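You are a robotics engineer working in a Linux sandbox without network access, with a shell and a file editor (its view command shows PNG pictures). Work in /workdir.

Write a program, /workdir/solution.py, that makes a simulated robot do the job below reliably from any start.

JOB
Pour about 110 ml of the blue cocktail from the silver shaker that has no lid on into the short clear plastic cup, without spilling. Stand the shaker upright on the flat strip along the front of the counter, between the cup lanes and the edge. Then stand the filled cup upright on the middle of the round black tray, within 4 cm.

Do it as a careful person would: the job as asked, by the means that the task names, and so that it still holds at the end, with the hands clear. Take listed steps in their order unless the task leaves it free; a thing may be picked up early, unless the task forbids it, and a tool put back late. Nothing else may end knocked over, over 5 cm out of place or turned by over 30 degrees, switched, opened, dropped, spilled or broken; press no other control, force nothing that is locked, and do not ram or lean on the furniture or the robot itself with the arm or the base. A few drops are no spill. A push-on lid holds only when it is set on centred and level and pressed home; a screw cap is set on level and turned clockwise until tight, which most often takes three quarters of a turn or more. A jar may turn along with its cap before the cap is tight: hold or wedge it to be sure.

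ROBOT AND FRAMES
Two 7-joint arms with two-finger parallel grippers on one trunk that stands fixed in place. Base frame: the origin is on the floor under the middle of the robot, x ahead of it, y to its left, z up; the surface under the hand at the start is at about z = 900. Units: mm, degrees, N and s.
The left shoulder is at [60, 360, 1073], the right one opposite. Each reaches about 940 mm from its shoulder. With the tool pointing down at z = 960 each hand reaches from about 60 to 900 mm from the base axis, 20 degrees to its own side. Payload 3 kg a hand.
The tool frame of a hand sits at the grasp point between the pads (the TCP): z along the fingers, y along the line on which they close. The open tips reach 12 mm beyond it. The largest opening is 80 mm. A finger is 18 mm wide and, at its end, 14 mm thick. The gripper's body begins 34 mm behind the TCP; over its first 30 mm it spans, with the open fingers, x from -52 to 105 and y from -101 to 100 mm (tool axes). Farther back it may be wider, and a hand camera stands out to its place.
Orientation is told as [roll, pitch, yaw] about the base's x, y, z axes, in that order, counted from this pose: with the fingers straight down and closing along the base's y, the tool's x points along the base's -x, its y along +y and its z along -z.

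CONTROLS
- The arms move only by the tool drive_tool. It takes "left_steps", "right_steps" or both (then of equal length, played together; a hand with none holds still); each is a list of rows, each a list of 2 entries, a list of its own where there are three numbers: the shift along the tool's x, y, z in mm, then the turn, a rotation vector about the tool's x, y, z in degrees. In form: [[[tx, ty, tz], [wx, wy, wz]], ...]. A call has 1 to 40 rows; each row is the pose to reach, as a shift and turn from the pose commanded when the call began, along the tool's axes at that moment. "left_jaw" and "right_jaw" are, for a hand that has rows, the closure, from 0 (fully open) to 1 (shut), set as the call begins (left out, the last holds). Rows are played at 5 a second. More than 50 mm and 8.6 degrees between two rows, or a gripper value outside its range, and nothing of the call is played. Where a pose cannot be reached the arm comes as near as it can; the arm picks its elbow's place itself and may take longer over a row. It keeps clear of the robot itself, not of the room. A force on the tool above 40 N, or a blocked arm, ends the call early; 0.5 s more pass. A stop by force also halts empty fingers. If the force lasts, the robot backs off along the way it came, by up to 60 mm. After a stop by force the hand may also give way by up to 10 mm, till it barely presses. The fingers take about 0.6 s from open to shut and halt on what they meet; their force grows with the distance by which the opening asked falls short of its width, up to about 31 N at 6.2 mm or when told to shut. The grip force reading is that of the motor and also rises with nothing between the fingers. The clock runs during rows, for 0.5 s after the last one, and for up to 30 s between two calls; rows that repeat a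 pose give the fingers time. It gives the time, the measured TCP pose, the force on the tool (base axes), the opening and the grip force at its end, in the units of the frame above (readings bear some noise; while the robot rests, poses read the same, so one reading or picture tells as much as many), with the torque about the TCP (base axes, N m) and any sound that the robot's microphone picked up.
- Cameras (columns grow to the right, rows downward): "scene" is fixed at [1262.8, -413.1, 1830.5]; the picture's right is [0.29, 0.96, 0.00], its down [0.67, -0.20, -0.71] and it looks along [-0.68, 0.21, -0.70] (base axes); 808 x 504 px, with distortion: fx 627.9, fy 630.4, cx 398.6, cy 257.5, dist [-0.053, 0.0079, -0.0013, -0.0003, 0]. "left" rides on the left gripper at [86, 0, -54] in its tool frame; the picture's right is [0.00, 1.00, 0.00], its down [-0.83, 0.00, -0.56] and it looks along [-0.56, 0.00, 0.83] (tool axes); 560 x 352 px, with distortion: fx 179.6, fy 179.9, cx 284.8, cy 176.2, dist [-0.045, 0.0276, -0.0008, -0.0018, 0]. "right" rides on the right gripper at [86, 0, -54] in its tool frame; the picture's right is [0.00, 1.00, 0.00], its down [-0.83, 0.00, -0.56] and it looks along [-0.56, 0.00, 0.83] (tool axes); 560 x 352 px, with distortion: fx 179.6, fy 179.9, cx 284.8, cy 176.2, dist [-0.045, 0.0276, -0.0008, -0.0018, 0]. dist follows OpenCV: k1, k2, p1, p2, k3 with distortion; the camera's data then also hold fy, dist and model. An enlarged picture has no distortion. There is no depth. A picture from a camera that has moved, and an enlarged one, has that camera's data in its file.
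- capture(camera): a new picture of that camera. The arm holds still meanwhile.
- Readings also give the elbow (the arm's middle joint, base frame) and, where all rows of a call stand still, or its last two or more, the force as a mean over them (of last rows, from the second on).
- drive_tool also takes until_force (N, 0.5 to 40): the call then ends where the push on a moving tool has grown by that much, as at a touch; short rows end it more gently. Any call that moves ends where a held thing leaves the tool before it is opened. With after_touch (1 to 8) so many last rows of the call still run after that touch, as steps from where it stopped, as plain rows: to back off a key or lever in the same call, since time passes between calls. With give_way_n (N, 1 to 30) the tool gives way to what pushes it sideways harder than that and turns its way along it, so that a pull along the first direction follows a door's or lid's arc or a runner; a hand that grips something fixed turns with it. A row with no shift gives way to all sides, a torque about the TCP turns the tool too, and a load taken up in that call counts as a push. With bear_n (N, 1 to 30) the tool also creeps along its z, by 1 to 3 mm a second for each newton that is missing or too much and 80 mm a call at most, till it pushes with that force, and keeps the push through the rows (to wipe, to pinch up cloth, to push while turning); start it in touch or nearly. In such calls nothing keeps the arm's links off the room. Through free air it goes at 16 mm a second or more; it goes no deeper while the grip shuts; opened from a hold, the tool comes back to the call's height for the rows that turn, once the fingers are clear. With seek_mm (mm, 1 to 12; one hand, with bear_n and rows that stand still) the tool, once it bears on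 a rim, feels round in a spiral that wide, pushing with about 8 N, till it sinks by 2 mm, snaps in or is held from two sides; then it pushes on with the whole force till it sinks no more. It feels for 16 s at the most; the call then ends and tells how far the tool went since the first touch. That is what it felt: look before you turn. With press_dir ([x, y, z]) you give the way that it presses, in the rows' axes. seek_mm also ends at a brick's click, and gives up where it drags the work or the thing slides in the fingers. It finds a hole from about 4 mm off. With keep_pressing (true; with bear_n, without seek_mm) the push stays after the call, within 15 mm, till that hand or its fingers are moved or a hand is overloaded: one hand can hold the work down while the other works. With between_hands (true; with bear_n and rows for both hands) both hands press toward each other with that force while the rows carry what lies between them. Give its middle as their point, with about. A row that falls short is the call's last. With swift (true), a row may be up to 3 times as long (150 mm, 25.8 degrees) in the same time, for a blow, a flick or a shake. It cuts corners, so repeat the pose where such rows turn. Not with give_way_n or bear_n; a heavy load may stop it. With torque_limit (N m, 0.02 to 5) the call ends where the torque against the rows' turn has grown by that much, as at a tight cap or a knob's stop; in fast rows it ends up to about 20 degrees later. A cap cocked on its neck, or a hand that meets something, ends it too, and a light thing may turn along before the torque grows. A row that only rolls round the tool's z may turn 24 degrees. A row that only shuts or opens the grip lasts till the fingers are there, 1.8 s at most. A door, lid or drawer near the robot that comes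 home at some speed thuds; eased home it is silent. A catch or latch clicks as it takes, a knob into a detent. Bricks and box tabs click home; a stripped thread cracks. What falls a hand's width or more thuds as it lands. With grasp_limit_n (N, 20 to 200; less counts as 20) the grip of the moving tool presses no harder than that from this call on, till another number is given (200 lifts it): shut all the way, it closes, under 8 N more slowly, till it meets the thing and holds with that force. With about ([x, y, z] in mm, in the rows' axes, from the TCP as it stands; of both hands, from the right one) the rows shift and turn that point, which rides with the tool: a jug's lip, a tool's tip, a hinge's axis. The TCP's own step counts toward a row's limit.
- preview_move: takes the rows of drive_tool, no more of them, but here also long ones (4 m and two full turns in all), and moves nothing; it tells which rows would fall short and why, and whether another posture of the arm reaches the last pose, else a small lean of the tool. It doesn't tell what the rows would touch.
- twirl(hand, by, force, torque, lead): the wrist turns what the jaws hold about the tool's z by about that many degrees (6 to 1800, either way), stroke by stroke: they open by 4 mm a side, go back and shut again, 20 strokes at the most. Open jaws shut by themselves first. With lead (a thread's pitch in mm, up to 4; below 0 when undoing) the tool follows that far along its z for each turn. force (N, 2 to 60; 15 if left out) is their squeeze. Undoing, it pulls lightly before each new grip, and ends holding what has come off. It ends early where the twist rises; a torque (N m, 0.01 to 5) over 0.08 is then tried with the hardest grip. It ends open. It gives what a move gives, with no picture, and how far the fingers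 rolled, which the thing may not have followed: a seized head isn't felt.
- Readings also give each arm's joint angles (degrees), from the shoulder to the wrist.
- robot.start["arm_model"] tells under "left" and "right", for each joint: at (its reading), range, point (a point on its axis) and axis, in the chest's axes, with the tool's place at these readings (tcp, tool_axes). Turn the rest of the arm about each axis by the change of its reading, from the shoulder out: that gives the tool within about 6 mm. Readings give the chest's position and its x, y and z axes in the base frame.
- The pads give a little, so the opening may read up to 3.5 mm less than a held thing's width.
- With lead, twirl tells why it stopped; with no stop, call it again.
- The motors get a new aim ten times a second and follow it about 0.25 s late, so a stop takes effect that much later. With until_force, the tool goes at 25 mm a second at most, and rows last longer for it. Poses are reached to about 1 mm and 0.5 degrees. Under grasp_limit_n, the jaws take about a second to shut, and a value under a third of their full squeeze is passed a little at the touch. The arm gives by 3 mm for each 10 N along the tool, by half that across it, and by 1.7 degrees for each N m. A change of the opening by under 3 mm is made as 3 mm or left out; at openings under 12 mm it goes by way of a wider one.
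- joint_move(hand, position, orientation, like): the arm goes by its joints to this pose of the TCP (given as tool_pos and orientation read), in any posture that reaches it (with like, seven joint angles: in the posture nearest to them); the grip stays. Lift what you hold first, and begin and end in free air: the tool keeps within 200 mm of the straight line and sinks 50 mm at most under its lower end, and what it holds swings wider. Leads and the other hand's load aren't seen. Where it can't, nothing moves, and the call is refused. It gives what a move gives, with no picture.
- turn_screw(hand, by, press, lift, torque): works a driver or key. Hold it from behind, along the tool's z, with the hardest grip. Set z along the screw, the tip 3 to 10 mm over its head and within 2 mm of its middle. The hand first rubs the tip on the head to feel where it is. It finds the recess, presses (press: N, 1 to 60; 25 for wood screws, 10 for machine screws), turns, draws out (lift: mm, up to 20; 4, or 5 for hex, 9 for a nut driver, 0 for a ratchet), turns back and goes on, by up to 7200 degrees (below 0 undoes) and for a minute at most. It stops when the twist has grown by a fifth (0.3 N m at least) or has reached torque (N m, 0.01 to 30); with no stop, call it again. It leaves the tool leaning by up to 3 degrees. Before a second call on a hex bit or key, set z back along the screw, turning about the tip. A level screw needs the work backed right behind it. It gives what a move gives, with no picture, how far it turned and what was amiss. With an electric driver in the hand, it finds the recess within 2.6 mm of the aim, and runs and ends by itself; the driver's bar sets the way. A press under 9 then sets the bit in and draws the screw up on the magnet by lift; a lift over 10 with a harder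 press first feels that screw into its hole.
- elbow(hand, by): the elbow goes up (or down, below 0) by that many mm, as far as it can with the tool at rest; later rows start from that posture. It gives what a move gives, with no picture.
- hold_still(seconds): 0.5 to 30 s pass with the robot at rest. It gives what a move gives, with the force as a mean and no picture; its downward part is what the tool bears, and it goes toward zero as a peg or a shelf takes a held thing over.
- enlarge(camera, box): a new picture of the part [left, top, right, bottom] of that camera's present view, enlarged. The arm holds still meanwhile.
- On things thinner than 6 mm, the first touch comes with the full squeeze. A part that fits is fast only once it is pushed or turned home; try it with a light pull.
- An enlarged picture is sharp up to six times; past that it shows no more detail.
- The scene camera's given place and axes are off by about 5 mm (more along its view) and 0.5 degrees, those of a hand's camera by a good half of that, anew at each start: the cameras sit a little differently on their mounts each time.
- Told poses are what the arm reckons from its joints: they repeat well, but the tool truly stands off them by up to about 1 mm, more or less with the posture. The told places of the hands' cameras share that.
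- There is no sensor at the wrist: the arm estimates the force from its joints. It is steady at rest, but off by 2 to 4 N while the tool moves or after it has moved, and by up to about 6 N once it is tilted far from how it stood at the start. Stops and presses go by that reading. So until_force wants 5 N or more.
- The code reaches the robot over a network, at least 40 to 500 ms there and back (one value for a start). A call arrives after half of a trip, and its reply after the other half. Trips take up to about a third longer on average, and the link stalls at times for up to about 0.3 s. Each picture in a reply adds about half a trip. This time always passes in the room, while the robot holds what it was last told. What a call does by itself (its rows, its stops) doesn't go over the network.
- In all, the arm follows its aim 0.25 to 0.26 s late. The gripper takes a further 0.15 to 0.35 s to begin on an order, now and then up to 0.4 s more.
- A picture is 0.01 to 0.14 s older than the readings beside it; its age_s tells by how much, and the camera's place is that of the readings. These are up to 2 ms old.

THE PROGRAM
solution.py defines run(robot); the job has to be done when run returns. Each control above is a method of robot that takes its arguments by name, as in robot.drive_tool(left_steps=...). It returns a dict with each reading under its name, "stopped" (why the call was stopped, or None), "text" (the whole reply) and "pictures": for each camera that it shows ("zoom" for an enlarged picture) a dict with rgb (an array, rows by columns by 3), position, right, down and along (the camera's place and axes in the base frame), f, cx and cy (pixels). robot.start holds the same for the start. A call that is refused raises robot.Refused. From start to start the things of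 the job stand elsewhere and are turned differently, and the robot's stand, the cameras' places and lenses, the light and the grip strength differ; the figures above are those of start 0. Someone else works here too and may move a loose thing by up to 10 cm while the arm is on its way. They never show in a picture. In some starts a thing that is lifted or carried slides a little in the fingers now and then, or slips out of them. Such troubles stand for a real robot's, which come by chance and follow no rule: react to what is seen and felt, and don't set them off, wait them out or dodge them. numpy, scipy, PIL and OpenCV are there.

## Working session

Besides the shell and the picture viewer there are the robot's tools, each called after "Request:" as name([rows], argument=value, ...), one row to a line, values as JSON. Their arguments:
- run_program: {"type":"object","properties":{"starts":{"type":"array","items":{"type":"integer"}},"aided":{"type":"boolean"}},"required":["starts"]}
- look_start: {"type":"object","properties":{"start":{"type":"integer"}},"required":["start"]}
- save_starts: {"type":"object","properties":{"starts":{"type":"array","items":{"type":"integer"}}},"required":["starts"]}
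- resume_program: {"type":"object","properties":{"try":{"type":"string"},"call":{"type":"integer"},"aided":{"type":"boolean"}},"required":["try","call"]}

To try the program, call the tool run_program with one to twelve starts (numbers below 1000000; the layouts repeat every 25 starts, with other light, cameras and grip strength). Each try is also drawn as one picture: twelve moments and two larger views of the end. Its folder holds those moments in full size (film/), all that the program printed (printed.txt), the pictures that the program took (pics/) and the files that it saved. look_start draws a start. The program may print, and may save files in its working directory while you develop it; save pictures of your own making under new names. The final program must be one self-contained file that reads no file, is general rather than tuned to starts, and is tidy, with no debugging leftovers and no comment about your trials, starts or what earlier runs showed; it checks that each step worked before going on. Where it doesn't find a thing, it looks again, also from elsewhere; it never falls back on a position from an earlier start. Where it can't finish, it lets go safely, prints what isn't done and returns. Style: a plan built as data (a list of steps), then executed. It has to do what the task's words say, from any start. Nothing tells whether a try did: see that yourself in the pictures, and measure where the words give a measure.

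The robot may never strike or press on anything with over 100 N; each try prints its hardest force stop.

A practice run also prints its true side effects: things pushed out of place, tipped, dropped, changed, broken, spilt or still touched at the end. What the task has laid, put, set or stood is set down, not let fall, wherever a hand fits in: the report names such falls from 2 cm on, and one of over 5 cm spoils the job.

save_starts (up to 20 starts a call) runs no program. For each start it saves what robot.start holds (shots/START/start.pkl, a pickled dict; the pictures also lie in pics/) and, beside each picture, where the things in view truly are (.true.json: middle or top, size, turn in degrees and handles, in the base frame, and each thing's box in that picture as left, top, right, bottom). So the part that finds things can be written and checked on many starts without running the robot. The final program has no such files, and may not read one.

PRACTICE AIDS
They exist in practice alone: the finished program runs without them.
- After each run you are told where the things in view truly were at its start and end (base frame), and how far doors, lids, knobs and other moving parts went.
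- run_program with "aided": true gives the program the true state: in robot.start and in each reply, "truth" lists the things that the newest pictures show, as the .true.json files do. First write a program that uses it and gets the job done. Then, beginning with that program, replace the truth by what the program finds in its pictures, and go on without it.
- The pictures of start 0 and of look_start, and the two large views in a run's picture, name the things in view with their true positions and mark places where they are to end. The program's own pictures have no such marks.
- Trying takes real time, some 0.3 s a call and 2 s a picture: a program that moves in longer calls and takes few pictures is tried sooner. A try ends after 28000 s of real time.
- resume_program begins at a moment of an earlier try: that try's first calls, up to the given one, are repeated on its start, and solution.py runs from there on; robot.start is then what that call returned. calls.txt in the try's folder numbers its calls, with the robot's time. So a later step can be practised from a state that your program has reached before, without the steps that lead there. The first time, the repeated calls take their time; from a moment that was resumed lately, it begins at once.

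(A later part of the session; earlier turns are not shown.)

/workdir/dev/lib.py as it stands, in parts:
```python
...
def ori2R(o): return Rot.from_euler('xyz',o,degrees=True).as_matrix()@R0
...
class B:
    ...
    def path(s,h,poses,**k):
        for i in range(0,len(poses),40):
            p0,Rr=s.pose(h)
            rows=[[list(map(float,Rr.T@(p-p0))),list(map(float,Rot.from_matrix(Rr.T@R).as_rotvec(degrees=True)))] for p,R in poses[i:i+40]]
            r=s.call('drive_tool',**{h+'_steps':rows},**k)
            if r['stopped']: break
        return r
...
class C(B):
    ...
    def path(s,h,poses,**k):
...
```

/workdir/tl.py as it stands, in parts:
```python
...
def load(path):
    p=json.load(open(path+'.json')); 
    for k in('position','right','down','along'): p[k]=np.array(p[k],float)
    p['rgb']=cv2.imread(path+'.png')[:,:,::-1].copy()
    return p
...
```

Request:
run_program(starts=[13,14,17,19,20,21,22,23,24,41], aided=true)

```text
start 13: the program ran to its end; ended at 132 s after 84 calls; force stops 0; side effects: spilled 5 ml or g; something was spilt; picture: runs/014_start13/film.png
truly, at the start (base frame, mm): cocktail shaker middle [390.0, 20.0, 983.0], turned 174.0 degrees; plastic cup middle [833.0, -74.0, 933.0], turned -90.0 degrees; counter front strip top [310.0, 300.0, 900.0], turned -90.0 degrees; round tray middle [394.0, -415.0, 912.0], turned -40.0 degrees
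truly, at the end (base frame, mm): cocktail shaker middle [311.0, 21.0, 983.0], turned 155.0 degrees; plastic cup middle [393.0, -414.0, 942.0], turned 10.0 degrees; counter front strip top [310.0, 300.0, 900.0], turned -90.0 degrees; round tray middle [394.0, -415.0, 912.0], turned -40.0 degrees
truly, parts that move: fifth cup carrier slides from 0 (shut) to 335 (open) mm: 0 at the start, 0 to 0 on the way, 0 at the end; sixth cup carrier slides from 0 (shut) to 377 (open) mm: 0 at the start, 0 to 0 on the way, 0 at the end; fourth cup carrier slides from 0 (shut) to 319 (open) mm: 0 at the start, 0 to 0 on the way, 0 at the end; third cup carrier slides from 0 (shut) to 318 (open) mm: 0 at the start, 0 to 0 on the way, 0 at the end
SLID lifted [21.  0.  3.] [-0. -0.  3.] 1 78.9
SLID carried [-0. -0.  3.] [-6. -1.  5.] 0 79.2
calm (np.float64(108.91437869095397), np.float64(34.75))

start 14: the program ran to its end; ended at 146 s after 82 calls; force stops 0; side effects: none; picture: runs/014_start14/film.png
truly, at the start (base frame, mm): cocktail shaker middle [403.0, 54.0, 983.0], turned -55.0 degrees; plastic cup middle [833.0, -24.0, 933.0], turned -90.0 degrees; counter front strip top [310.0, 350.0, 900.0], turned -90.0 degrees; round tray middle [375.0, -357.0, 912.0], turned -41.0 degrees; fourth cup carrier middle [820.0, 210.0, 886.0], slid to 0.0 (shut 0.0, open 319.0); third cup carrier middle [819.0, 441.0, 886.0], slid to 0.0 (shut 0.0, open 318.0)
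truly, at the end (base frame, mm): cocktail shaker middle [310.0, 22.0, 983.0], turned -76.0 degrees; plastic cup middle [374.0, -354.0, 942.0], turned 20.0 degrees; counter front strip top [310.0, 350.0, 900.0], turned -90.0 degrees; round tray middle [375.0, -357.0, 912.0], turned -41.0 degrees
truly, parts that move: fourth cup carrier slides from 0 (shut) to 319 (open) mm: 0 at the start, 0 to 0 on the way, 0 at the end; third cup carrier slides from 0 (shut) to 318 (open) mm: 0 at the start, 0 to 0 on the way, 0 at the end; fifth cup carrier slides from 0 (shut) to 335 (open) mm: 0 at the start, 0 to 0 on the way, 0 at the end; sixth cup carrier slides from 0 (shut) to 377 (open) mm: 0 at the start, 0 to 0 on the way, 0 at the end
calm (np.float64(110.7142330181641), np.float64(35.25))
SLID overtray [ 5.  2. 16.] [ 5. -1. 16.] 1 73.8

start 17: the program ran to its end; ended at 118 s after 82 calls; force stops 0; side effects: none; picture: runs/014_start17/film.png
truly, at the start (base frame, mm): cocktail shaker middle [251.0, 55.0, 983.0], turned -150.0 degrees; plastic cup middle [833.0, -73.0, 933.0], turned -90.0 degrees; counter front strip top [310.0, 300.0, 900.0], turned -90.0 degrees; round tray middle [395.0, -405.0, 912.0], turned 75.0 degrees
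truly, at the end (base frame, mm): cocktail shaker middle [311.0, 21.0, 983.0], turned -131.0 degrees; plastic cup middle [395.0, -405.0, 942.0], turned 12.0 degrees; counter front strip top [310.0, 300.0, 900.0], turned -90.0 degrees; round tray middle [395.0, -405.0, 912.0], turned 75.0 degrees
truly, parts that move: fifth cup carrier slides from 0 (shut) to 335 (open) mm: 0 at the start, 0 to 0 on the way, 0 at the end; sixth cup carrier slides from 0 (shut) to 377 (open) mm: 0 at the start, 0 to 0 on the way, 0 at the end; fourth cup carrier slides from 0 (shut) to 319 (open) mm: 0 at the start, 0 to 0 on the way, 0 at the end; third cup carrier slides from 0 (shut) to 318 (open) mm: 0 at the start, 0 to 0 on the way, 0 at the end
calm (np.float64(109.81344181840454), np.float64(35.0))

start 19: the program ran to its end; ended at 131 s after 86 calls; force stops 0; side effects: none; picture: runs/014_start19/film.png
truly, at the start (base frame, mm): cocktail shaker middle [399.0, 66.0, 983.0], turned -9.0 degrees; plastic cup middle [833.0, -74.0, 933.0], turned -90.0 degrees; counter front strip top [310.0, 300.0, 900.0], turned -90.0 degrees; round tray middle [406.0, -399.0, 912.0], turned 153.0 degrees; fourth cup carrier middle [820.0, 160.0, 886.0], slid to 0.0 (shut 0.0, open 319.0); third cup carrier middle [819.0, 391.0, 886.0], slid to 0.0 (shut 0.0, open 318.0); sixth cup carrier middle [875.0, -305.0, 886.0], slid to 0.0 (shut 0.0, open 377.0)
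truly, at the end (base frame, mm): cocktail shaker middle [311.0, 22.0, 983.0], turned -26.0 degrees; plastic cup middle [404.0, -397.0, 942.0], turned -17.0 degrees; counter front strip top [310.0, 300.0, 900.0], turned -90.0 degrees; round tray middle [406.0, -399.0, 912.0], turned 153.0 degrees
truly, parts that move: fourth cup carrier slides from 0 (shut) to 319 (open) mm: 0 at the start, 0 to 0 on the way, 0 at the end; third cup carrier slides from 0 (shut) to 318 (open) mm: 0 at the start, 0 to 0 on the way, 0 at the end; sixth cup carrier slides from 0 (shut) to 377 (open) mm: 0 at the start, 0 to 0 on the way, 0 at the end; fifth cup carrier slides from 0 (shut) to 335 (open) mm: 0 at the start, 0 to 0 on the way, 0 at the end
calm (np.float64(109.81344181840454), np.float64(35.0))

start 20: the program ran to its end; ended at 151 s after 79 calls; force stops 0; side effects: none; picture: runs/014_start20/film.png
truly, at the start (base frame, mm): cocktail shaker middle [345.0, 40.0, 983.0], turned 151.0 degrees; plastic cup middle [833.0, -74.0, 933.0], turned -90.0 degrees; counter front strip top [310.0, 300.0, 900.0], turned -90.0 degrees; round tray middle [397.0, -582.0, 912.0], turned -5.0 degrees; fourth cup carrier middle [820.0, 160.0, 886.0], slid to 0.0 (shut 0.0, open 319.0)
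truly, at the end (base frame, mm): cocktail shaker middle [310.0, 21.0, 983.0], turned 143.0 degrees; plastic cup middle [398.0, -578.0, 942.0], turned -47.0 degrees; counter front strip top [310.0, 300.0, 900.0], turned -90.0 degrees; round tray middle [397.0, -582.0, 912.0], turned -5.0 degrees
truly, parts that move: fourth cup carrier slides from 0 (shut) to 319 (open) mm: 0 at the start, 0 to 0 on the way, 0 at the end; fifth cup carrier slides from 0 (shut) to 335 (open) mm: 0 at the start, 0 to 0 on the way, 0 at the end; sixth cup carrier slides from 0 (shut) to 377 (open) mm: 0 at the start, 0 to 0 on the way, 0 at the end; third cup carrier slides from 0 (shut) to 318 (open) mm: 0 at the start, 0 to 0 on the way, 0 at the end
calm (np.float64(112.52100627122479), np.float64(35.75))

start 21: the program ran to its end; ended at 130 s after 92 calls; force stops 0; side effects: none; picture: runs/014_start21/film.png
truly, at the start (base frame, mm): cocktail shaker middle [347.0, -22.0, 983.0], turned 78.0 degrees; plastic cup middle [833.0, -74.0, 933.0], turned -90.0 degrees; counter front strip top [310.0, 300.0, 900.0], turned -90.0 degrees; round tray middle [405.0, -400.0, 912.0], turned -82.0 degrees
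truly, at the end (base frame, mm): cocktail shaker middle [296.0, -2.0, 983.0], turned 65.0 degrees; plastic cup middle [406.0, -398.0, 942.0], turned -14.0 degrees; counter front strip top [310.0, 300.0, 900.0], turned -90.0 degrees; round tray middle [405.0, -400.0, 912.0], turned -82.0 degrees
truly, parts that move: fifth cup carrier slides from 0 (shut) to 335 (open) mm: 0 at the start, 0 to 0 on the way, 0 at the end; sixth cup carrier slides from 0 (shut) to 377 (open) mm: 0 at the start, 0 to 0 on the way, 0 at the end; fourth cup carrier slides from 0 (shut) to 319 (open) mm: 0 at the start, 0 to 0 on the way, 0 at the end; third cup carrier slides from 0 (shut) to 318 (open) mm: 0 at the start, 0 to 0 on the way, 0 at the end
SLID carried [20.  1.  5.] [-18.   0.   5.] 0 78.1
SLID tilted [-18.   0.   5.] [-1.  1. 10.] 52 77.4
SLID poured [-1.  1. 10.] [ 0.  1. 12.] 84 77.2
calm (np.float64(104.44492606795966), np.float64(33.5))

start 22: the program ran to its end; ended at 139 s after 80 calls; force stops 0; side effects: none; picture: runs/014_start22/film.png
truly, at the start (base frame, mm): cocktail shaker middle [350.0, -4.0, 983.0], turned 169.0 degrees; plastic cup middle [833.0, -74.0, 933.0], turned -90.0 degrees; counter front strip top [310.0, 300.0, 900.0], turned -90.0 degrees; round tray middle [393.0, -401.0, 912.0], turned 155.0 degrees
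truly, at the end (base frame, mm): cocktail shaker middle [311.0, 21.0, 983.0], turned 157.0 degrees; plastic cup middle [392.0, -400.0, 942.0], turned 13.0 degrees; counter front strip top [310.0, 300.0, 900.0], turned -90.0 degrees; round tray middle [393.0, -401.0, 912.0], turned 155.0 degrees
truly, parts that move: fifth cup carrier slides from 0 (shut) to 335 (open) mm: 0 at the start, 0 to 0 on the way, 0 at the end; sixth cup carrier slides from 0 (shut) to 377 (open) mm: 0 at the start, 0 to 0 on the way, 0 at the end; fourth cup carrier slides from 0 (shut) to 319 (open) mm: 0 at the start, 0 to 0 on the way, 0 at the end; third cup carrier slides from 0 (shut) to 318 (open) mm: 0 at the start, 0 to 0 on the way, 0 at the end
calm (np.float64(111.61675394938636), np.float64(35.5))

start 23: the program ran to its end; ended at 145 s after 80 calls; force stops 0; side effects: none; picture: runs/014_start23/film.png
truly, at the start (base frame, mm): cocktail shaker middle [325.0, -42.0, 983.0], turned 87.0 degrees; plastic cup middle [833.0, -124.0, 933.0], turned -90.0 degrees; counter front strip top [310.0, 250.0, 900.0], turned -90.0 degrees; round tray middle [408.0, -454.0, 912.0], turned -118.0 degrees
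truly, at the end (base frame, mm): cocktail shaker middle [311.0, 21.0, 983.0], turned 79.0 degrees; plastic cup middle [407.0, -452.0, 942.0], turned -22.0 degrees; round tray middle [408.0, -454.0, 912.0], turned -118.0 degrees
truly, parts that move: fifth cup carrier slides from 0 (shut) to 335 (open) mm: 0 at the start, 0 to 0 on the way, 0 at the end; fourth cup carrier slides from 0 (shut) to 319 (open) mm: 0 at the start, 0 to 0 on the way, 0 at the end; sixth cup carrier slides from 0 (shut) to 377 (open) mm: 0 at the start, 0 to 0 on the way, 0 at the end; third cup carrier slides from 0 (shut) to 318 (open) mm: 0 at the start, 0 to 0 on the way, 0 at the end
calm (np.float64(111.61675394938636), np.float64(35.5))

start 24: the program ran to its end; ended at 117 s after 81 calls; force stops 0; side effects: none; picture: runs/014_start24/film.png
truly, at the start (base frame, mm): cocktail shaker middle [337.0, -31.0, 983.0], turned 100.0 degrees; plastic cup middle [833.0, -73.0, 933.0], turned -90.0 degrees; counter front strip top [310.0, 300.0, 900.0], turned -90.0 degrees; round tray middle [373.0, -294.0, 912.0], turned -5.0 degrees
truly, at the end (base frame, mm): cocktail shaker middle [310.0, 20.0, 983.0], turned 89.0 degrees; plastic cup middle [372.0, -293.0, 942.0], turned 32.0 degrees; counter front strip top [310.0, 300.0, 900.0], turned -90.0 degrees; round tray middle [373.0, -294.0, 912.0], turned -5.0 degrees
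truly, parts that move: fifth cup carrier slides from 0 (shut) to 335 (open) mm: 0 at the start, 0 to 0 on the way, 0 at the end; sixth cup carrier slides from 0 (shut) to 377 (open) mm: 0 at the start, 0 to 0 on the way, 0 at the end; fourth cup carrier slides from 0 (shut) to 319 (open) mm: 0 at the start, 0 to 0 on the way, 0 at the end; third cup carrier slides from 0 (shut) to 318 (open) mm: 0 at the start, 0 to 0 on the way, 0 at the end
calm (np.float64(119.81755400655224), np.float64(37.75))

start 41: the program ran to its end; ended at 119 s after 80 calls; force stops 0; side effects: none; picture: runs/014_start41/film.png
truly, at the start (base frame, mm): cocktail shaker middle [360.0, 8.0, 983.0], turned -72.0 degrees; plastic cup middle [833.0, -73.0, 933.0], turned -90.0 degrees; counter front strip top [310.0, 300.0, 900.0], turned -90.0 degrees; round tray middle [412.0, -413.0, 912.0], turned -64.0 degrees
truly, at the end (base frame, mm): cocktail shaker middle [309.0, 20.0, 983.0], turned -89.0 degrees; plastic cup middle [413.0, -413.0, 942.0], turned -18.0 degrees; counter front strip top [310.0, 300.0, 900.0], turned -90.0 degrees; round tray middle [412.0, -413.0, 912.0], turned -64.0 degrees
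truly, parts that move: fifth cup carrier slides from 0 (shut) to 335 (open) mm: 0 at the start, 0 to 0 on the way, 0 at the end; sixth cup carrier slides from 0 (shut) to 377 (open) mm: 0 at the start, 0 to 0 on the way, 0 at the end; fourth cup carrier slides from 0 (shut) to 319 (open) mm: 0 at the start, 0 to 0 on the way, 0 at the end; third cup carrier slides from 0 (shut) to 318 (open) mm: 0 at the start, 0 to 0 on the way, 0 at the end
calm (np.float64(114.334711723365), np.float64(36.25))
SLID back [21.  1.  5.] [15.  0.  6.] 1 76.3
```

```bash
cd /workdir; cat > dev/data.py <<'E'
import sys; sys.path.insert(0,'/workdir/dev')
from lib import *
import glob,os
def logs(pat='01[134]_*'):
    for f in sorted(glob.glob(f'/workdir/runs/{pat}/log.pkl')):
        yield f.split('/')[-2],pickle.load(open(f,'rb'))
def pick(L,tag): return [e for e in L if e['tag'].split()[0]==tag]
def sheet(ims,cols,out='/workdir/pics/a.png',w=None):
    if w: ims=[cv2.resize(i,(w,int(w*i.shape[0]/i.shape[1])),interpolation=cv2.INTER_AREA) for i in ims]
    H=max(i.shape[0] for i in ims); W=max(i.shape[1] for i in ims)
    ims=[np.pad(i if i.ndim==3 else np.dstack([i]*3),((0,H-i.shape[0]),(0,W-i.shape[1]),(0,0))) for i in ims]
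    while len(ims)%cols: ims.append(ims[0]*0)
    cv2.imwrite(out,np.vstack([np.hstack(ims[i:i+cols]) for i in range(0,len(ims),cols)])[:,:,::-1])
def hand(e,h): return np.array(e['r'][h+'_tool_pos']),ori2R(e['r'][h+'_orientation'])
E
cd dev; python3 - <<'E'
from data import *
n,L=next(logs('013_start11'))
tags='cup_far cup_far_zoom cup_high cup_watch survey above low90 low45 grasp carried tilted mouth back placed cup_pre cupgrasp overtray trayleft cup_post final'.split()
sheet([pick(L,t)[0]['pic']['rgb'] for t in tags],4,w=450)
E
```

```text
(no output)
```

View /workdir/pics/a.png

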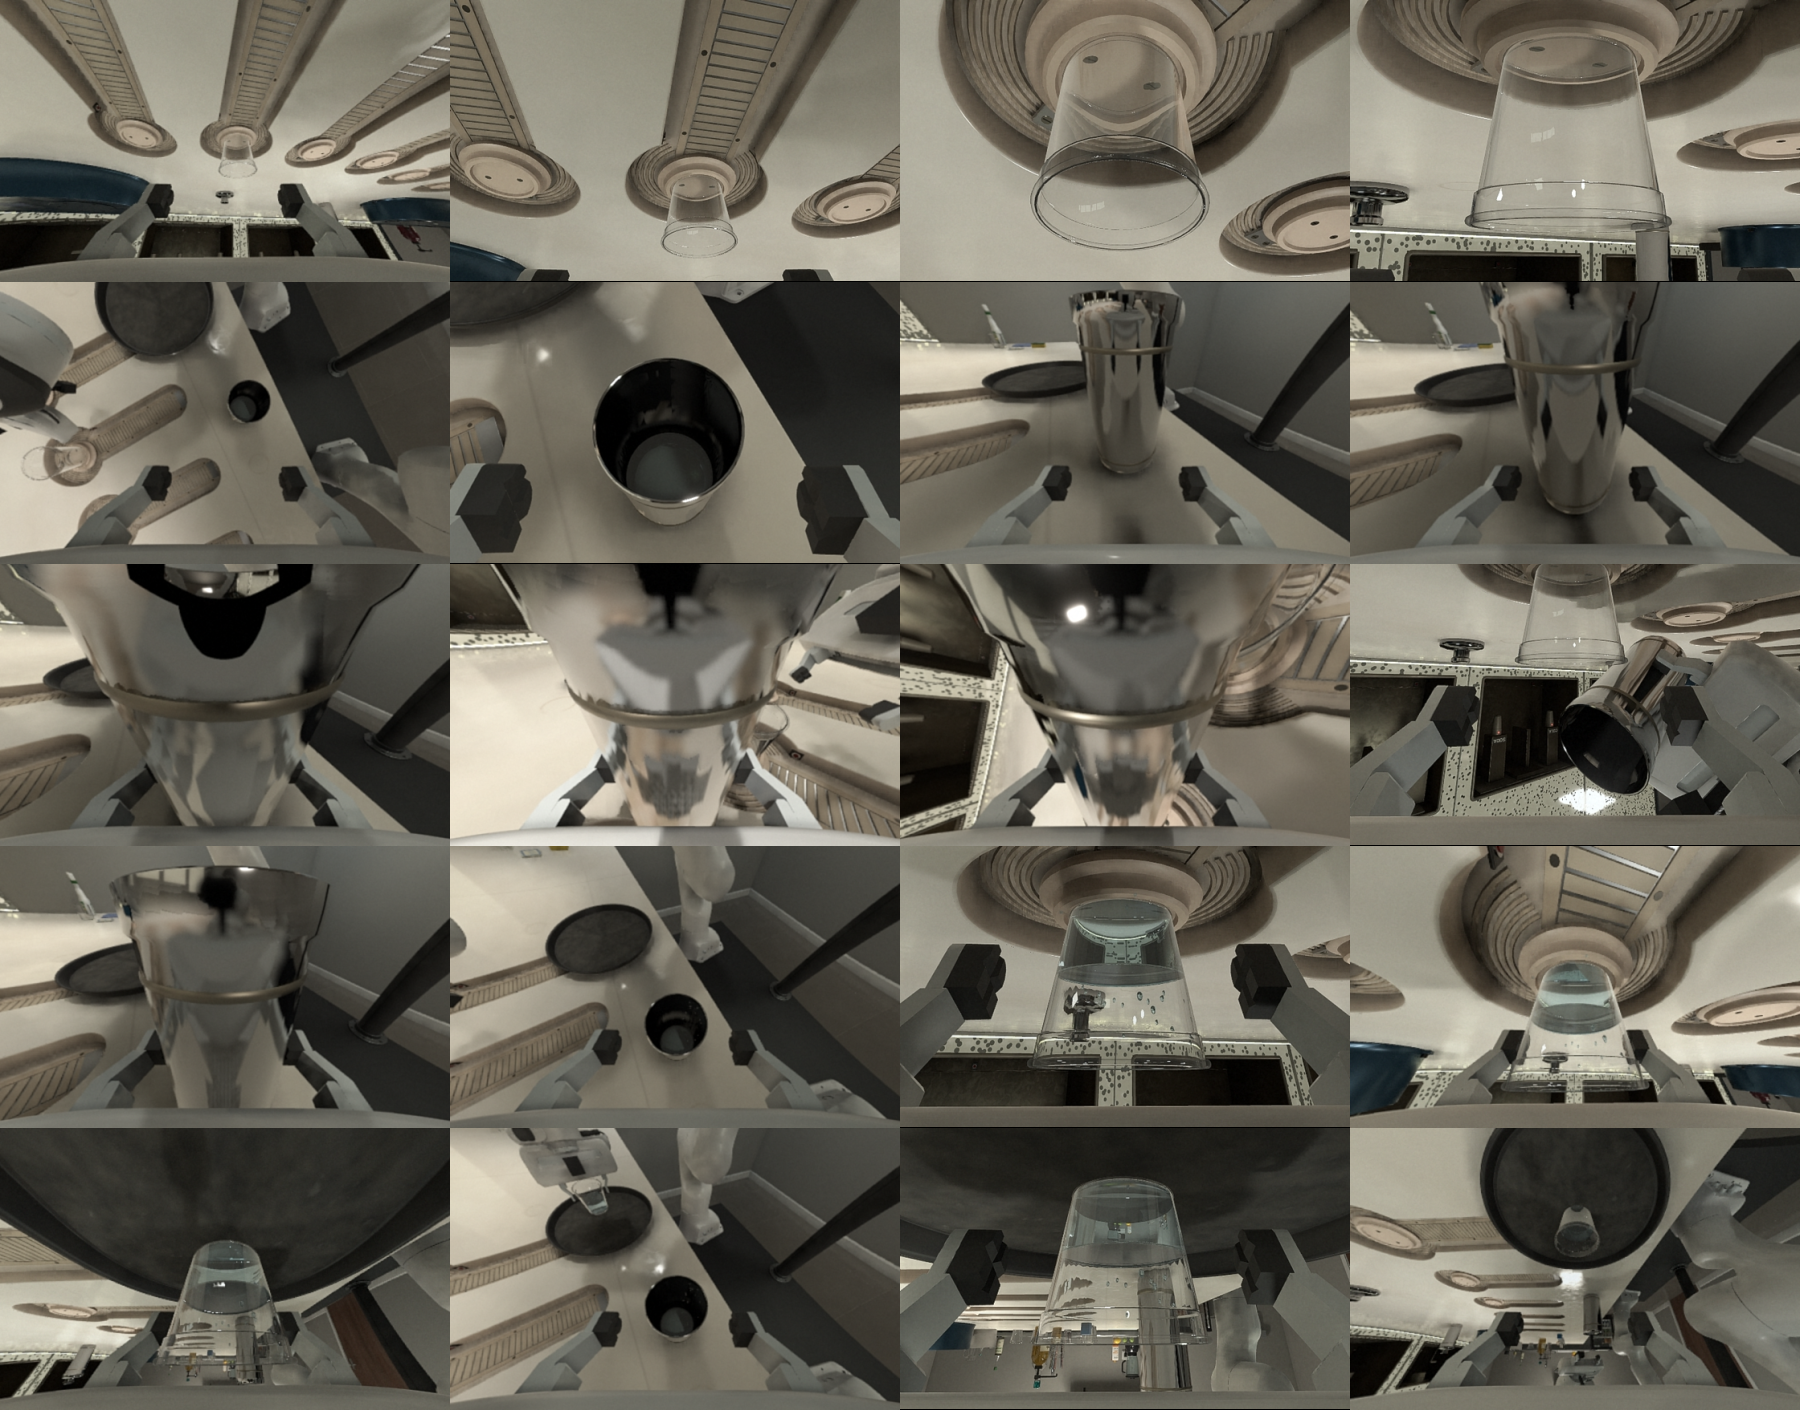

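```bash
cd /workdir && ls && cat dev/lib.py
```

```text
dev
mk.sh
mont.py
pics
runs
shots
solution.py
start0
summ.py
tl.py
import numpy as np, cv2, pickle, json
from scipy.spatial.transform import Rotation as Rot
np.set_printoptions(precision=2,suppress=True,linewidth=150)
R0=np.diag([-1.,1,-1]); UP=np.array([0,0,1.])
def ori2R(o): return Rot.from_euler('xyz',o,degrees=True).as_matrix()@R0
def R2ori(R):
    import warnings
    with warnings.catch_warnings():
        warnings.simplefilter('ignore')
        return Rot.from_matrix(R@R0).as_euler('xyz',degrees=True)
def rv(v): return Rot.from_rotvec(np.asarray(v,float),degrees=True).as_matrix()
def aim(yaw,dip,roll=0):
    """tool z heading yaw, dipping below level by dip; roll 0 = camera down or behind, 180 = camera up"""
    return rv([0,0,yaw])@rv([0,dip-90,0])@R0@rv([0,0,roll])
def proj(p,X):
    d=np.asarray(X,float)-p['position']
    z=d@p['along']; x=(d@p['right'])/z; y=(d@p['down'])/z
    if p.get('dist') is not None:
        k1,k2,p1,p2,k3=p['dist']; r2=x*x+y*y; k=1+r2*(k1+r2*(k2+r2*k3))
        x,y=x*k+2*p1*x*y+p2*(r2+2*x*x), y*k+p1*(r2+2*y*y)+2*p2*x*y
    return np.stack([p['cx']+p['f']*x,p['cy']+p.get('fy',p['f'])*y],-1)
class B:
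    def __init__(s,robot):
        s.robot=robot; s.r=robot.start; s.cams=dict(robot.start.get('pictures',{})); s.T={}; s.tr(s.r)
    def tr(s,r):
        for t in r.get('truth',[]): s.T[t['name']]=t
    def call(s,name,**k):
        r=getattr(s.robot,name)(**k); s.tr(r)
        if 'left_tool_pos' in r: s.r=r
        for c,p in r.get('pictures',{}).items(): s.cams[c]=p
        if r.get('stopped'): print('STOPPED',name,r['stopped'])
        return r
    def pose(s,h): return np.array(s.r[h+'_tool_pos']),ori2R(s.r[h+'_orientation'])
    def show(s,h,tag=''):
        r=s.r; print(tag,'t',r['time_s'],h,r[h+'_tool_pos'],r[h+'_orientation'],'F',r.get(h+'_mean force',r[h+'_contact_force']),'T',r[h+'_wrist_torque'],'w',r[h+'_width'],r[h+'_grip_force'],'q',r[h+'_joint angles'],{k:v for k,v in r.items() if 'sound' in k or 'short' in k or 'heard' in k})
    def path(s,h,poses,**k):
        for i in range(0,len(poses),40):
            p0,Rr=s.pose(h)
            rows=[[list(map(float,Rr.T@(p-p0))),list(map(float,Rot.from_matrix(Rr.T@R).as_rotvec(degrees=True)))] for p,R in poses[i:i+40]]
            r=s.call('drive_tool',**{h+'_steps':rows},**k)
            if r['stopped']: break
        return r
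    def line(s,a,b,mm=30,deg=6):
        w=Rot.from_matrix(a[1].T@b[1]).as_rotvec(degrees=True)
        n=int(max(1,np.ceil(np.linalg.norm(b[0]-a[0])/mm),np.ceil(np.linalg.norm(w)/deg)))
        return [(a[0]+(b[0]-a[0])*t,a[1]@rv(w*t)) for t in np.arange(1,n+1)/n]
    def go(s,h,p,R=None,mm=30,deg=6,jaw=None,**k):
        a=s.pose(h); R=a[1] if R is None else R
        if jaw is not None: k[h+'_jaw']=jaw
        return s.path(h,s.line(a,(np.array(p,float),R),mm,deg),**k)
    def jaw(s,h,j,n=3,**k):
        return s.call('drive_tool',**{h+'_steps':[[[0,0,0],[0,0,0]]]*n,h+'_jaw':j},**k)
    def jm(s,h,p,R,like=None):
        k={} if like is None else dict(like=[float(x) for x in like])
        return s.call('joint_move',hand=h,position=[float(x) for x in p],orientation=[float(x) for x in R2ori(R)],**k)
    def cap(s,c): return s.call('capture',camera=c)['pictures'][c]
    def zoom(s,c,X,half,recap=False):
        if recap or c not in s.cams: s.cap(c)
        p=dict(s.cams[c])
        if c!='scene':
            t,R=s.pose(c); p.update(position=t+R@[86,0,-54],right=R@[0,1,0],down=R@[-.827,0,-.562],along=R@[-.562,0,.827])
        u,v=proj(p,X); H,W=p['rgb'].shape[:2]; hw=half*W/H
        u=min(max(u,hw),W-hw); v=min(max(v,half),H-half)
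        return s.call('enlarge',camera=c,box=[int(u-hw),int(v-half),int(u+hw),int(v+half)])['pictures']['zoom']
def hv(a): return np.array([np.cos(np.radians(a)),np.sin(np.radians(a)),0])
def pour_pose(cup,phi,al,th,lipz=995,back=12):
    S=rv([0,0,phi])@rv([0,th,0]); R=S@aim(al,0,180)
    lip=np.array([cup[0],cup[1],lipz])-back*hv(phi)
    return lip-S@np.array([42,0,103.])-6*R[:,2],R
CAM=np.array([86,0,-54.])
from scipy.ndimage import map_coordinates
def logim(p,s=0.8):
    return np.log(cv2.GaussianBlur(p['rgb'].astype(np.float32),(0,0),s)+8)
def samp(im,uv):
    sh=uv.shape[:-1]; u=uv.reshape(-1,2)
    if im.ndim==2: return map_coordinates(im,[u[:,1],u[:,0]],order=1,mode='nearest').reshape(sh)
    return np.stack([samp(im[...,c],uv) for c in range(im.shape[2])],-1)
def rin(h): return 29.3+0.13*h
def vol(h): return np.pi*h*(rin(0)**2+rin(0)*rin(h)+rin(h)**2)/3000
def level_map(p,foot):
    v=foot-p['position']; az=np.arctan2(v[1],v[0])+np.radians(np.linspace(-55,55,45))
    H=np.arange(-6,60,.25); r=rin(H)[:,None]
    X=foot+np.stack([r*np.cos(az),r*np.sin(az),1.5+H[:,None]+0*az],-1)
    return H,samp(logim(p),proj(p,X))
def level(p,ref,foot,dbg=False):
    H,a=level_map(p,foot); _,e=level_map(ref,foot); d=a-e
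    d-=np.median(d[H>48].reshape(-1,3),axis=0)
    ch=(d[...,1]+d[...,2])/2-d[...,0]; dark=-d[...,0]
    pc=np.median(ch,1); pd=np.median(dark,1)
    if dbg: return H,pc,pd,d
    s=np.median(np.clip(dark,0,.3)/.3+np.clip(ch,0,.12)/.12,1)/2
    i=np.argmax(np.cumsum(s-.45))
    return vol(max(H[i],0)),H[i]
class C(B):
    def __init__(s,robot):
        B.__init__(s,robot); s.cmd={h:s.pose(h) for h in('left','right')}; s.log=[]
    def rows(s,h,poses):
        p0,Rr=s.cmd[h]
        return [[list(map(float,Rr.T@(p-p0))),list(map(float,Rot.from_matrix(Rr.T@R).as_rotvec(degrees=True)))] for p,R in poses]
    def path(s,h,poses,**k):
        for i in range(0,len(poses),40):
            part=poses[i:i+40]
            r=s.call('drive_tool',**{h+'_steps':s.rows(h,part)},**k)
            p,R=s.pose(h); e=np.linalg.norm(p-part[-1][0]); a=np.degrees(Rot.from_matrix(R.T@part[-1][1]).magnitude())
            s.cmd[h]=part[-1]
            if r['stopped'] or e>4 or a>2.5:
                s.cmd[h]=(p,R); print('OFF',h,'%.1f %.1f'%(e,a),part[-1][0]); s.show(h)
                if r['stopped']: break
        return r
    def go(s,h,p,R=None,mm=30,deg=6,jaw=None,**k):
        a=s.cmd[h]; R=a[1] if R is None else R
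        if jaw is not None: k[h+'_jaw']=jaw
        return s.path(h,s.line(a,(np.array(p,float),R),mm,deg),**k)
    def keep(s,tag,p):
        s.log.append(dict(tag=tag,pic=p,T=json.loads(json.dumps(s.T)),r={k:v for k,v in s.r.items() if k not in('pictures','text','truth')})); return p
    def dump(s): pickle.dump(s.log,open('log.pkl','wb'))
    def q(s,h,tag): print(tag,'t%.0f'%s.r['time_s'],np.round(s.r[h+'_joint angles']).astype(int),'w',s.r[h+'_width'])
def azim(v): return np.degrees(np.arctan2(v[1],v[0]))
def side_heading(p):
    v=np.array(p[:2])-[60,360]; rho=np.linalg.norm(v)
    return azim(v)-max(50,np.degrees(np.arccos(np.clip((rho**2+213**2-370**2)/(2*rho*213),-1,1))))
def campose(c,R): return np.array(c,float)-R@CAM,R
def at(p,z): return np.array([p[0],p[1],z],float)
```

```bash
cd /workdir && cat dev/e8.py && cat dev/e9.py && cat dev/data.py && cat tl.py && ls runs && ls dev
```

```text
import builtins
LOG=[]
def print(*a,end='\n'):
    t=' '.join(map(str,a)); LOG.append(t+end)
    if any(k in t for k in('MOVED','LOST','SLID','calm')) or ('STOPPED' in t and 'as much as was asked' not in t): builtins.print(t)
def run(robot):
    b=C(robot)
    try: job(b)
    finally: b.dump(); open('log.txt','w').write(''.join(LOG))
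def job(b):
    T=lambda n: np.array(b.T[n]['centre'])
    def inhand(tag,h,n):
        b.keep(tag,b.cap(h)); t=b.T[n]; p,R=b.pose(h); print('   ',tag,(R.T@(np.array(t['centre'])-p)).round(1),t['tilt'],b.r[h+'_width'])
        o=R.T@(np.array(t['centre'])-p)
        if h in last and np.linalg.norm(o-last[h])>2.5: print('SLID',tag,last[h].round(),o.round(),t['tilt'],b.r[h+'_width'])
        last[h]=o
    last={}
    b.go('right',*campose([560,-230,1300],aim(15,70))); b.go('right',*campose([560,-170,1100],aim(15,70))); b.q('right','cupview')
    p=b.cap('right'); b.keep('cup_far',p)
    b.keep('cup_far_zoom',b.call('enlarge',camera='right',box=[140,60,420,236])['pictures']['zoom'])
    cup=T('plastic cup')
    b.go('right',*campose(at(cup,1085)-190*hv(45),aim(45,50))); b.keep('cup_high',b.zoom('right',at(cup,935),55))
    b.go('right',*campose(at(cup,985)-190*hv(45),aim(45,50))); b.q('right','watch')
    b.keep('cup_watch',b.zoom('right',at(cup,935),55))
    b.go('left',*campose([370,40,1340],aim(-115,54,180))); b.q('left','survey'); b.keep('survey',b.cap('left'))
    for i in range(4):
        sh=T('cocktail shaker'); yaw=side_heading(sh); h=hv(yaw); R=aim(yaw,0,180)
        b.go('left',*campose(at(sh,1250)-70*h,aim(yaw,25,180))); b.q('left','above'); b.keep('above',b.zoom('left',at(sh,1065),70))
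        if np.linalg.norm(T('cocktail shaker')-sh)>4: print('MOVED above',T('cocktail shaker')-sh); continue
        b.go('left',at(sh,1110)-90*h,R); b.go('left',at(sh,962)-90*h,R,mm=20); b.q('left','low'); b.keep('low90',b.cap('left'))
        if np.linalg.norm(T('cocktail shaker')-sh)>4: print('MOVED low',T('cocktail shaker')-sh); b.go('left',at(sh,1150)-90*h,R); continue
        b.go('left',at(sh,962)-45*h,R,mm=10); b.keep('low45',b.cap('left'))
        if np.linalg.norm(T('cocktail shaker')-sh)>4: print('MOVED low45',T('cocktail shaker')-sh); b.go('left',at(sh,962)-90*h,R); b.go('left',at(sh,1150)-90*h,R); continue
        g=at(sh,962)-3*h
        b.go('left',g,R,mm=4); b.jaw('left',1,6); b.q('left','grasp'); inhand('grasp','left','cocktail shaker')
        b.go('left',g+[0,0,45],R,mm=5); inhand('lifted','left','cocktail shaker')
        if b.r['left_width']>70: break
        print('LOST'); b.jaw('left',0,5); b.go('left',g+[0,0,45]-90*h,R,mm=10); b.go('left',at(sh,1150)-90*h,R); b.cap('left')
    PHI,AL=-95,48
    def pp(th): return pour_pose(cup,PHI,AL,th,max(993,925+165*np.cos(np.radians(th))),12+70*max(0,1-th/45))
    b.go('left',*pp(0),mm=20,deg=4); b.q('left','carried'); inhand('carried','left','cocktail shaker')
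    b.path('left',[pp(th) for th in np.arange(3,61,3)]); b.q('left','tilt60'); inhand('tilted','left','cocktail shaker')
    b.keep('mouth',b.zoom('right',at(cup,1000),100))
    foot=at(T('plastic cup'),895); ref=b.keep('ref',b.zoom('right',at(cup,935),55)); th=60; v=0
    for i in range(30):
        d=3 if v<4 and th<68 else 2 if v<4 else np.clip((110-v)/16*.45,.2,2)
        b.path('left',[pp(th+d*t) for t in(1/3,2/3,1,1,1,1)]); th+=d
        p=b.keep('pour %.2f'%th,b.zoom('right',at(cup,935),55)); v=level(p,ref,foot)[0]; print('(%.1f %.0f)'%(th,v),end='')
        if v>101 or th>95: break
    print(); b.q('left','end'); inhand('poured','left','cocktail shaker')
    b.path('left',[pp(t) for t in np.r_[np.arange(th-2,0,-3),0]])
    p=b.keep('calm',b.zoom('right',at(cup,935),55)); print('calm',level(p,ref,foot))
    tray=T('round tray'); edge=b.T['counter front strip']['top'][0]
    spot=np.array([edge,max(20,tray[1]+300),962]); yaw=side_heading(spot); h=hv(yaw); R=aim(yaw,0,180); g=spot-5*h
    b.go('left',g+[0,0,45],R,mm=20,deg=4); b.q('left','back'); inhand('back','left','cocktail shaker')
    b.go('left',g-[0,0,8],R,mm=4,until_force=7); b.show('left','down'); inhand('down','left','cocktail shaker')
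    b.jaw('left',0,5); b.go('left',b.cmd['left'][0]-85*h,R,mm=8); b.go('left',at(spot,1110)-90*h,R)
    b.go('left',*campose(at(spot,1250)-70*h,aim(yaw,25,180))); b.keep('placed',b.cap('left'))
    yaw=azim(cup[:2]-[60,-360]); h=hv(yaw); R=aim(yaw,68)
    b.go('right',at(cup,1030)-110*h,R); b.go('right',at(cup,948)-75*h,R,mm=15); b.keep('cup_pre',b.zoom('right',at(cup,935),80))
    c2=T('plastic cup')
    if np.linalg.norm(c2-cup)>3: print('MOVED cup',c2-cup)
    g=at(c2,948); b.go('right',g,R,mm=5); b.jaw('right',1,8,grasp_limit_n=20); b.q('right','cup'); inhand('cupgrasp','right','plastic cup')
    b.go('right',g+[0,0,55],R,mm=5); inhand('cuplift','right','plastic cup')
    tray=T('round tray'); yaw=azim(tray[:2]-[60,-360])+(100 if np.hypot(*(tray[:2]-[60,-360]))>340 else 130); h=hv(yaw); R=aim(yaw,68)
    b.go('right',at(tray,1003),R,mm=15,deg=3); b.q('right','tray'); inhand('overtray','right','plastic cup')
    b.keep('trayleft',b.cap('left'))
    if np.linalg.norm(T('round tray')-tray)>3: print('MOVED tray',T('round tray')-tray); tray=T('round tray'); b.go('right',at(tray,1003),R,mm=10)
    b.go('right',at(tray,952),R,mm=4,until_force=6); b.show('right','down'); inhand('cupdown','right','plastic cup')
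    b.jaw('right',0,5); b.go('right',b.cmd['right'][0]-75*h,R,mm=6); b.keep('cup_post',b.zoom('right',at(tray,945),80)); b.go('right',at(tray,1150)-90*h,R); b.q('right','out'); b.keep('final',b.cap('right'))
def run(robot):
    b=C(robot); p,R=b.pose('right'); b.show('right')
    p=np.array([650,-400,1050.]); b.go('right',p,R)
    b.path('right',[(p,rv([a,0,0])@R) for a in np.arange(3,106,3)]); b.call('hold_still',seconds=6); b.show('right'); b.cap('right')
import sys; sys.path.insert(0,'/workdir/dev')
from lib import *
import glob,os
def logs(pat='01[134]_*'):
    for f in sorted(glob.glob(f'/workdir/runs/{pat}/log.pkl')):
        yield f.split('/')[-2],pickle.load(open(f,'rb'))
def pick(L,tag): return [e for e in L if e['tag'].split()[0]==tag]
def sheet(ims,cols,out='/workdir/pics/a.png',w=None):
    if w: ims=[cv2.resize(i,(w,int(w*i.shape[0]/i.shape[1])),interpolation=cv2.INTER_AREA) for i in ims]
    H=max(i.shape[0] for i in ims); W=max(i.shape[1] for i in ims)
    ims=[np.pad(i if i.ndim==3 else np.dstack([i]*3),((0,H-i.shape[0]),(0,W-i.shape[1]),(0,0))) for i in ims]
    while len(ims)%cols: ims.append(ims[0]*0)
    cv2.imwrite(out,np.vstack([np.hstack(ims[i:i+cols]) for i in range(0,len(ims),cols)])[:,:,::-1])
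def hand(e,h): return np.array(e['r'][h+'_tool_pos']),ori2R(e['r'][h+'_orientation'])
import json,numpy as np,cv2
def load(path):
    p=json.load(open(path+'.json')); 
    for k in('position','right','down','along'): p[k]=np.array(p[k],float)
    p['rgb']=cv2.imread(path+'.png')[:,:,::-1].copy()
    return p
def proj(p,X):
    d=np.asarray(X,float)-p['position']
    z=d@p['along']; x=(d@p['right'])/z; y=(d@p['down'])/z
    if p.get('dist') is not None:
        k1,k2,p1,p2,k3=p['dist']; r2=x*x+y*y; k=1+r2*(k1+r2*(k2+r2*k3))
        x,y=x*k+2*p1*x*y+p2*(r2+2*x*x), y*k+p1*(r2+2*y*y)+2*p2*x*y
    return np.stack([p['cx']+p['f']*x,p['cy']+p.get('fy',p['f'])*y],-1)
def circ(c,r,n=72):
    a=np.linspace(0,2*np.pi,n,endpoint=False)
    return np.stack([c[0]+r*np.cos(a),c[1]+r*np.sin(a),c[2]+0*a],-1)
def side_view(p,c,rs=(-55,55),zs=(885,1080),s=5):
    c=np.array([c[0],c[1],0.]); v=c-p['position']; v[2]=0; v/=np.linalg.norm(v); t=np.array([v[1],-v[0],0])
    R,Z=np.meshgrid(np.arange(rs[0],rs[1],1/s),np.arange(zs[1],zs[0],-1/s))
    X=c+R[...,None]*t+Z[...,None]*np.array([0,0,1.])
    uv=proj(p,X).astype(np.float32)
    return cv2.remap(p['rgb'],uv[...,0],uv[...,1],cv2.INTER_CUBIC)
003_start16
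004_start16
005_start16
006_start16
007_start0
007_start16
008_start16
009_start0
009_start8
010_start0
010_start8
011_start15
011_start18
011_start5
012_start15
013_start1
013_start10
013_start11
013_start12
013_start2
013_start3
013_start4
013_start6
013_start7
013_start9
014_start13
014_start14
014_start17
014_start19
014_start20
014_start21
014_start22
014_start23
014_start24
014_start41
data.py
e1.py
e2.py
e3.py
e4.py
e5.py
e6.py
e7.py
e8.py
e9.py
k1.py
k2.py
kin.py
lib.py
```

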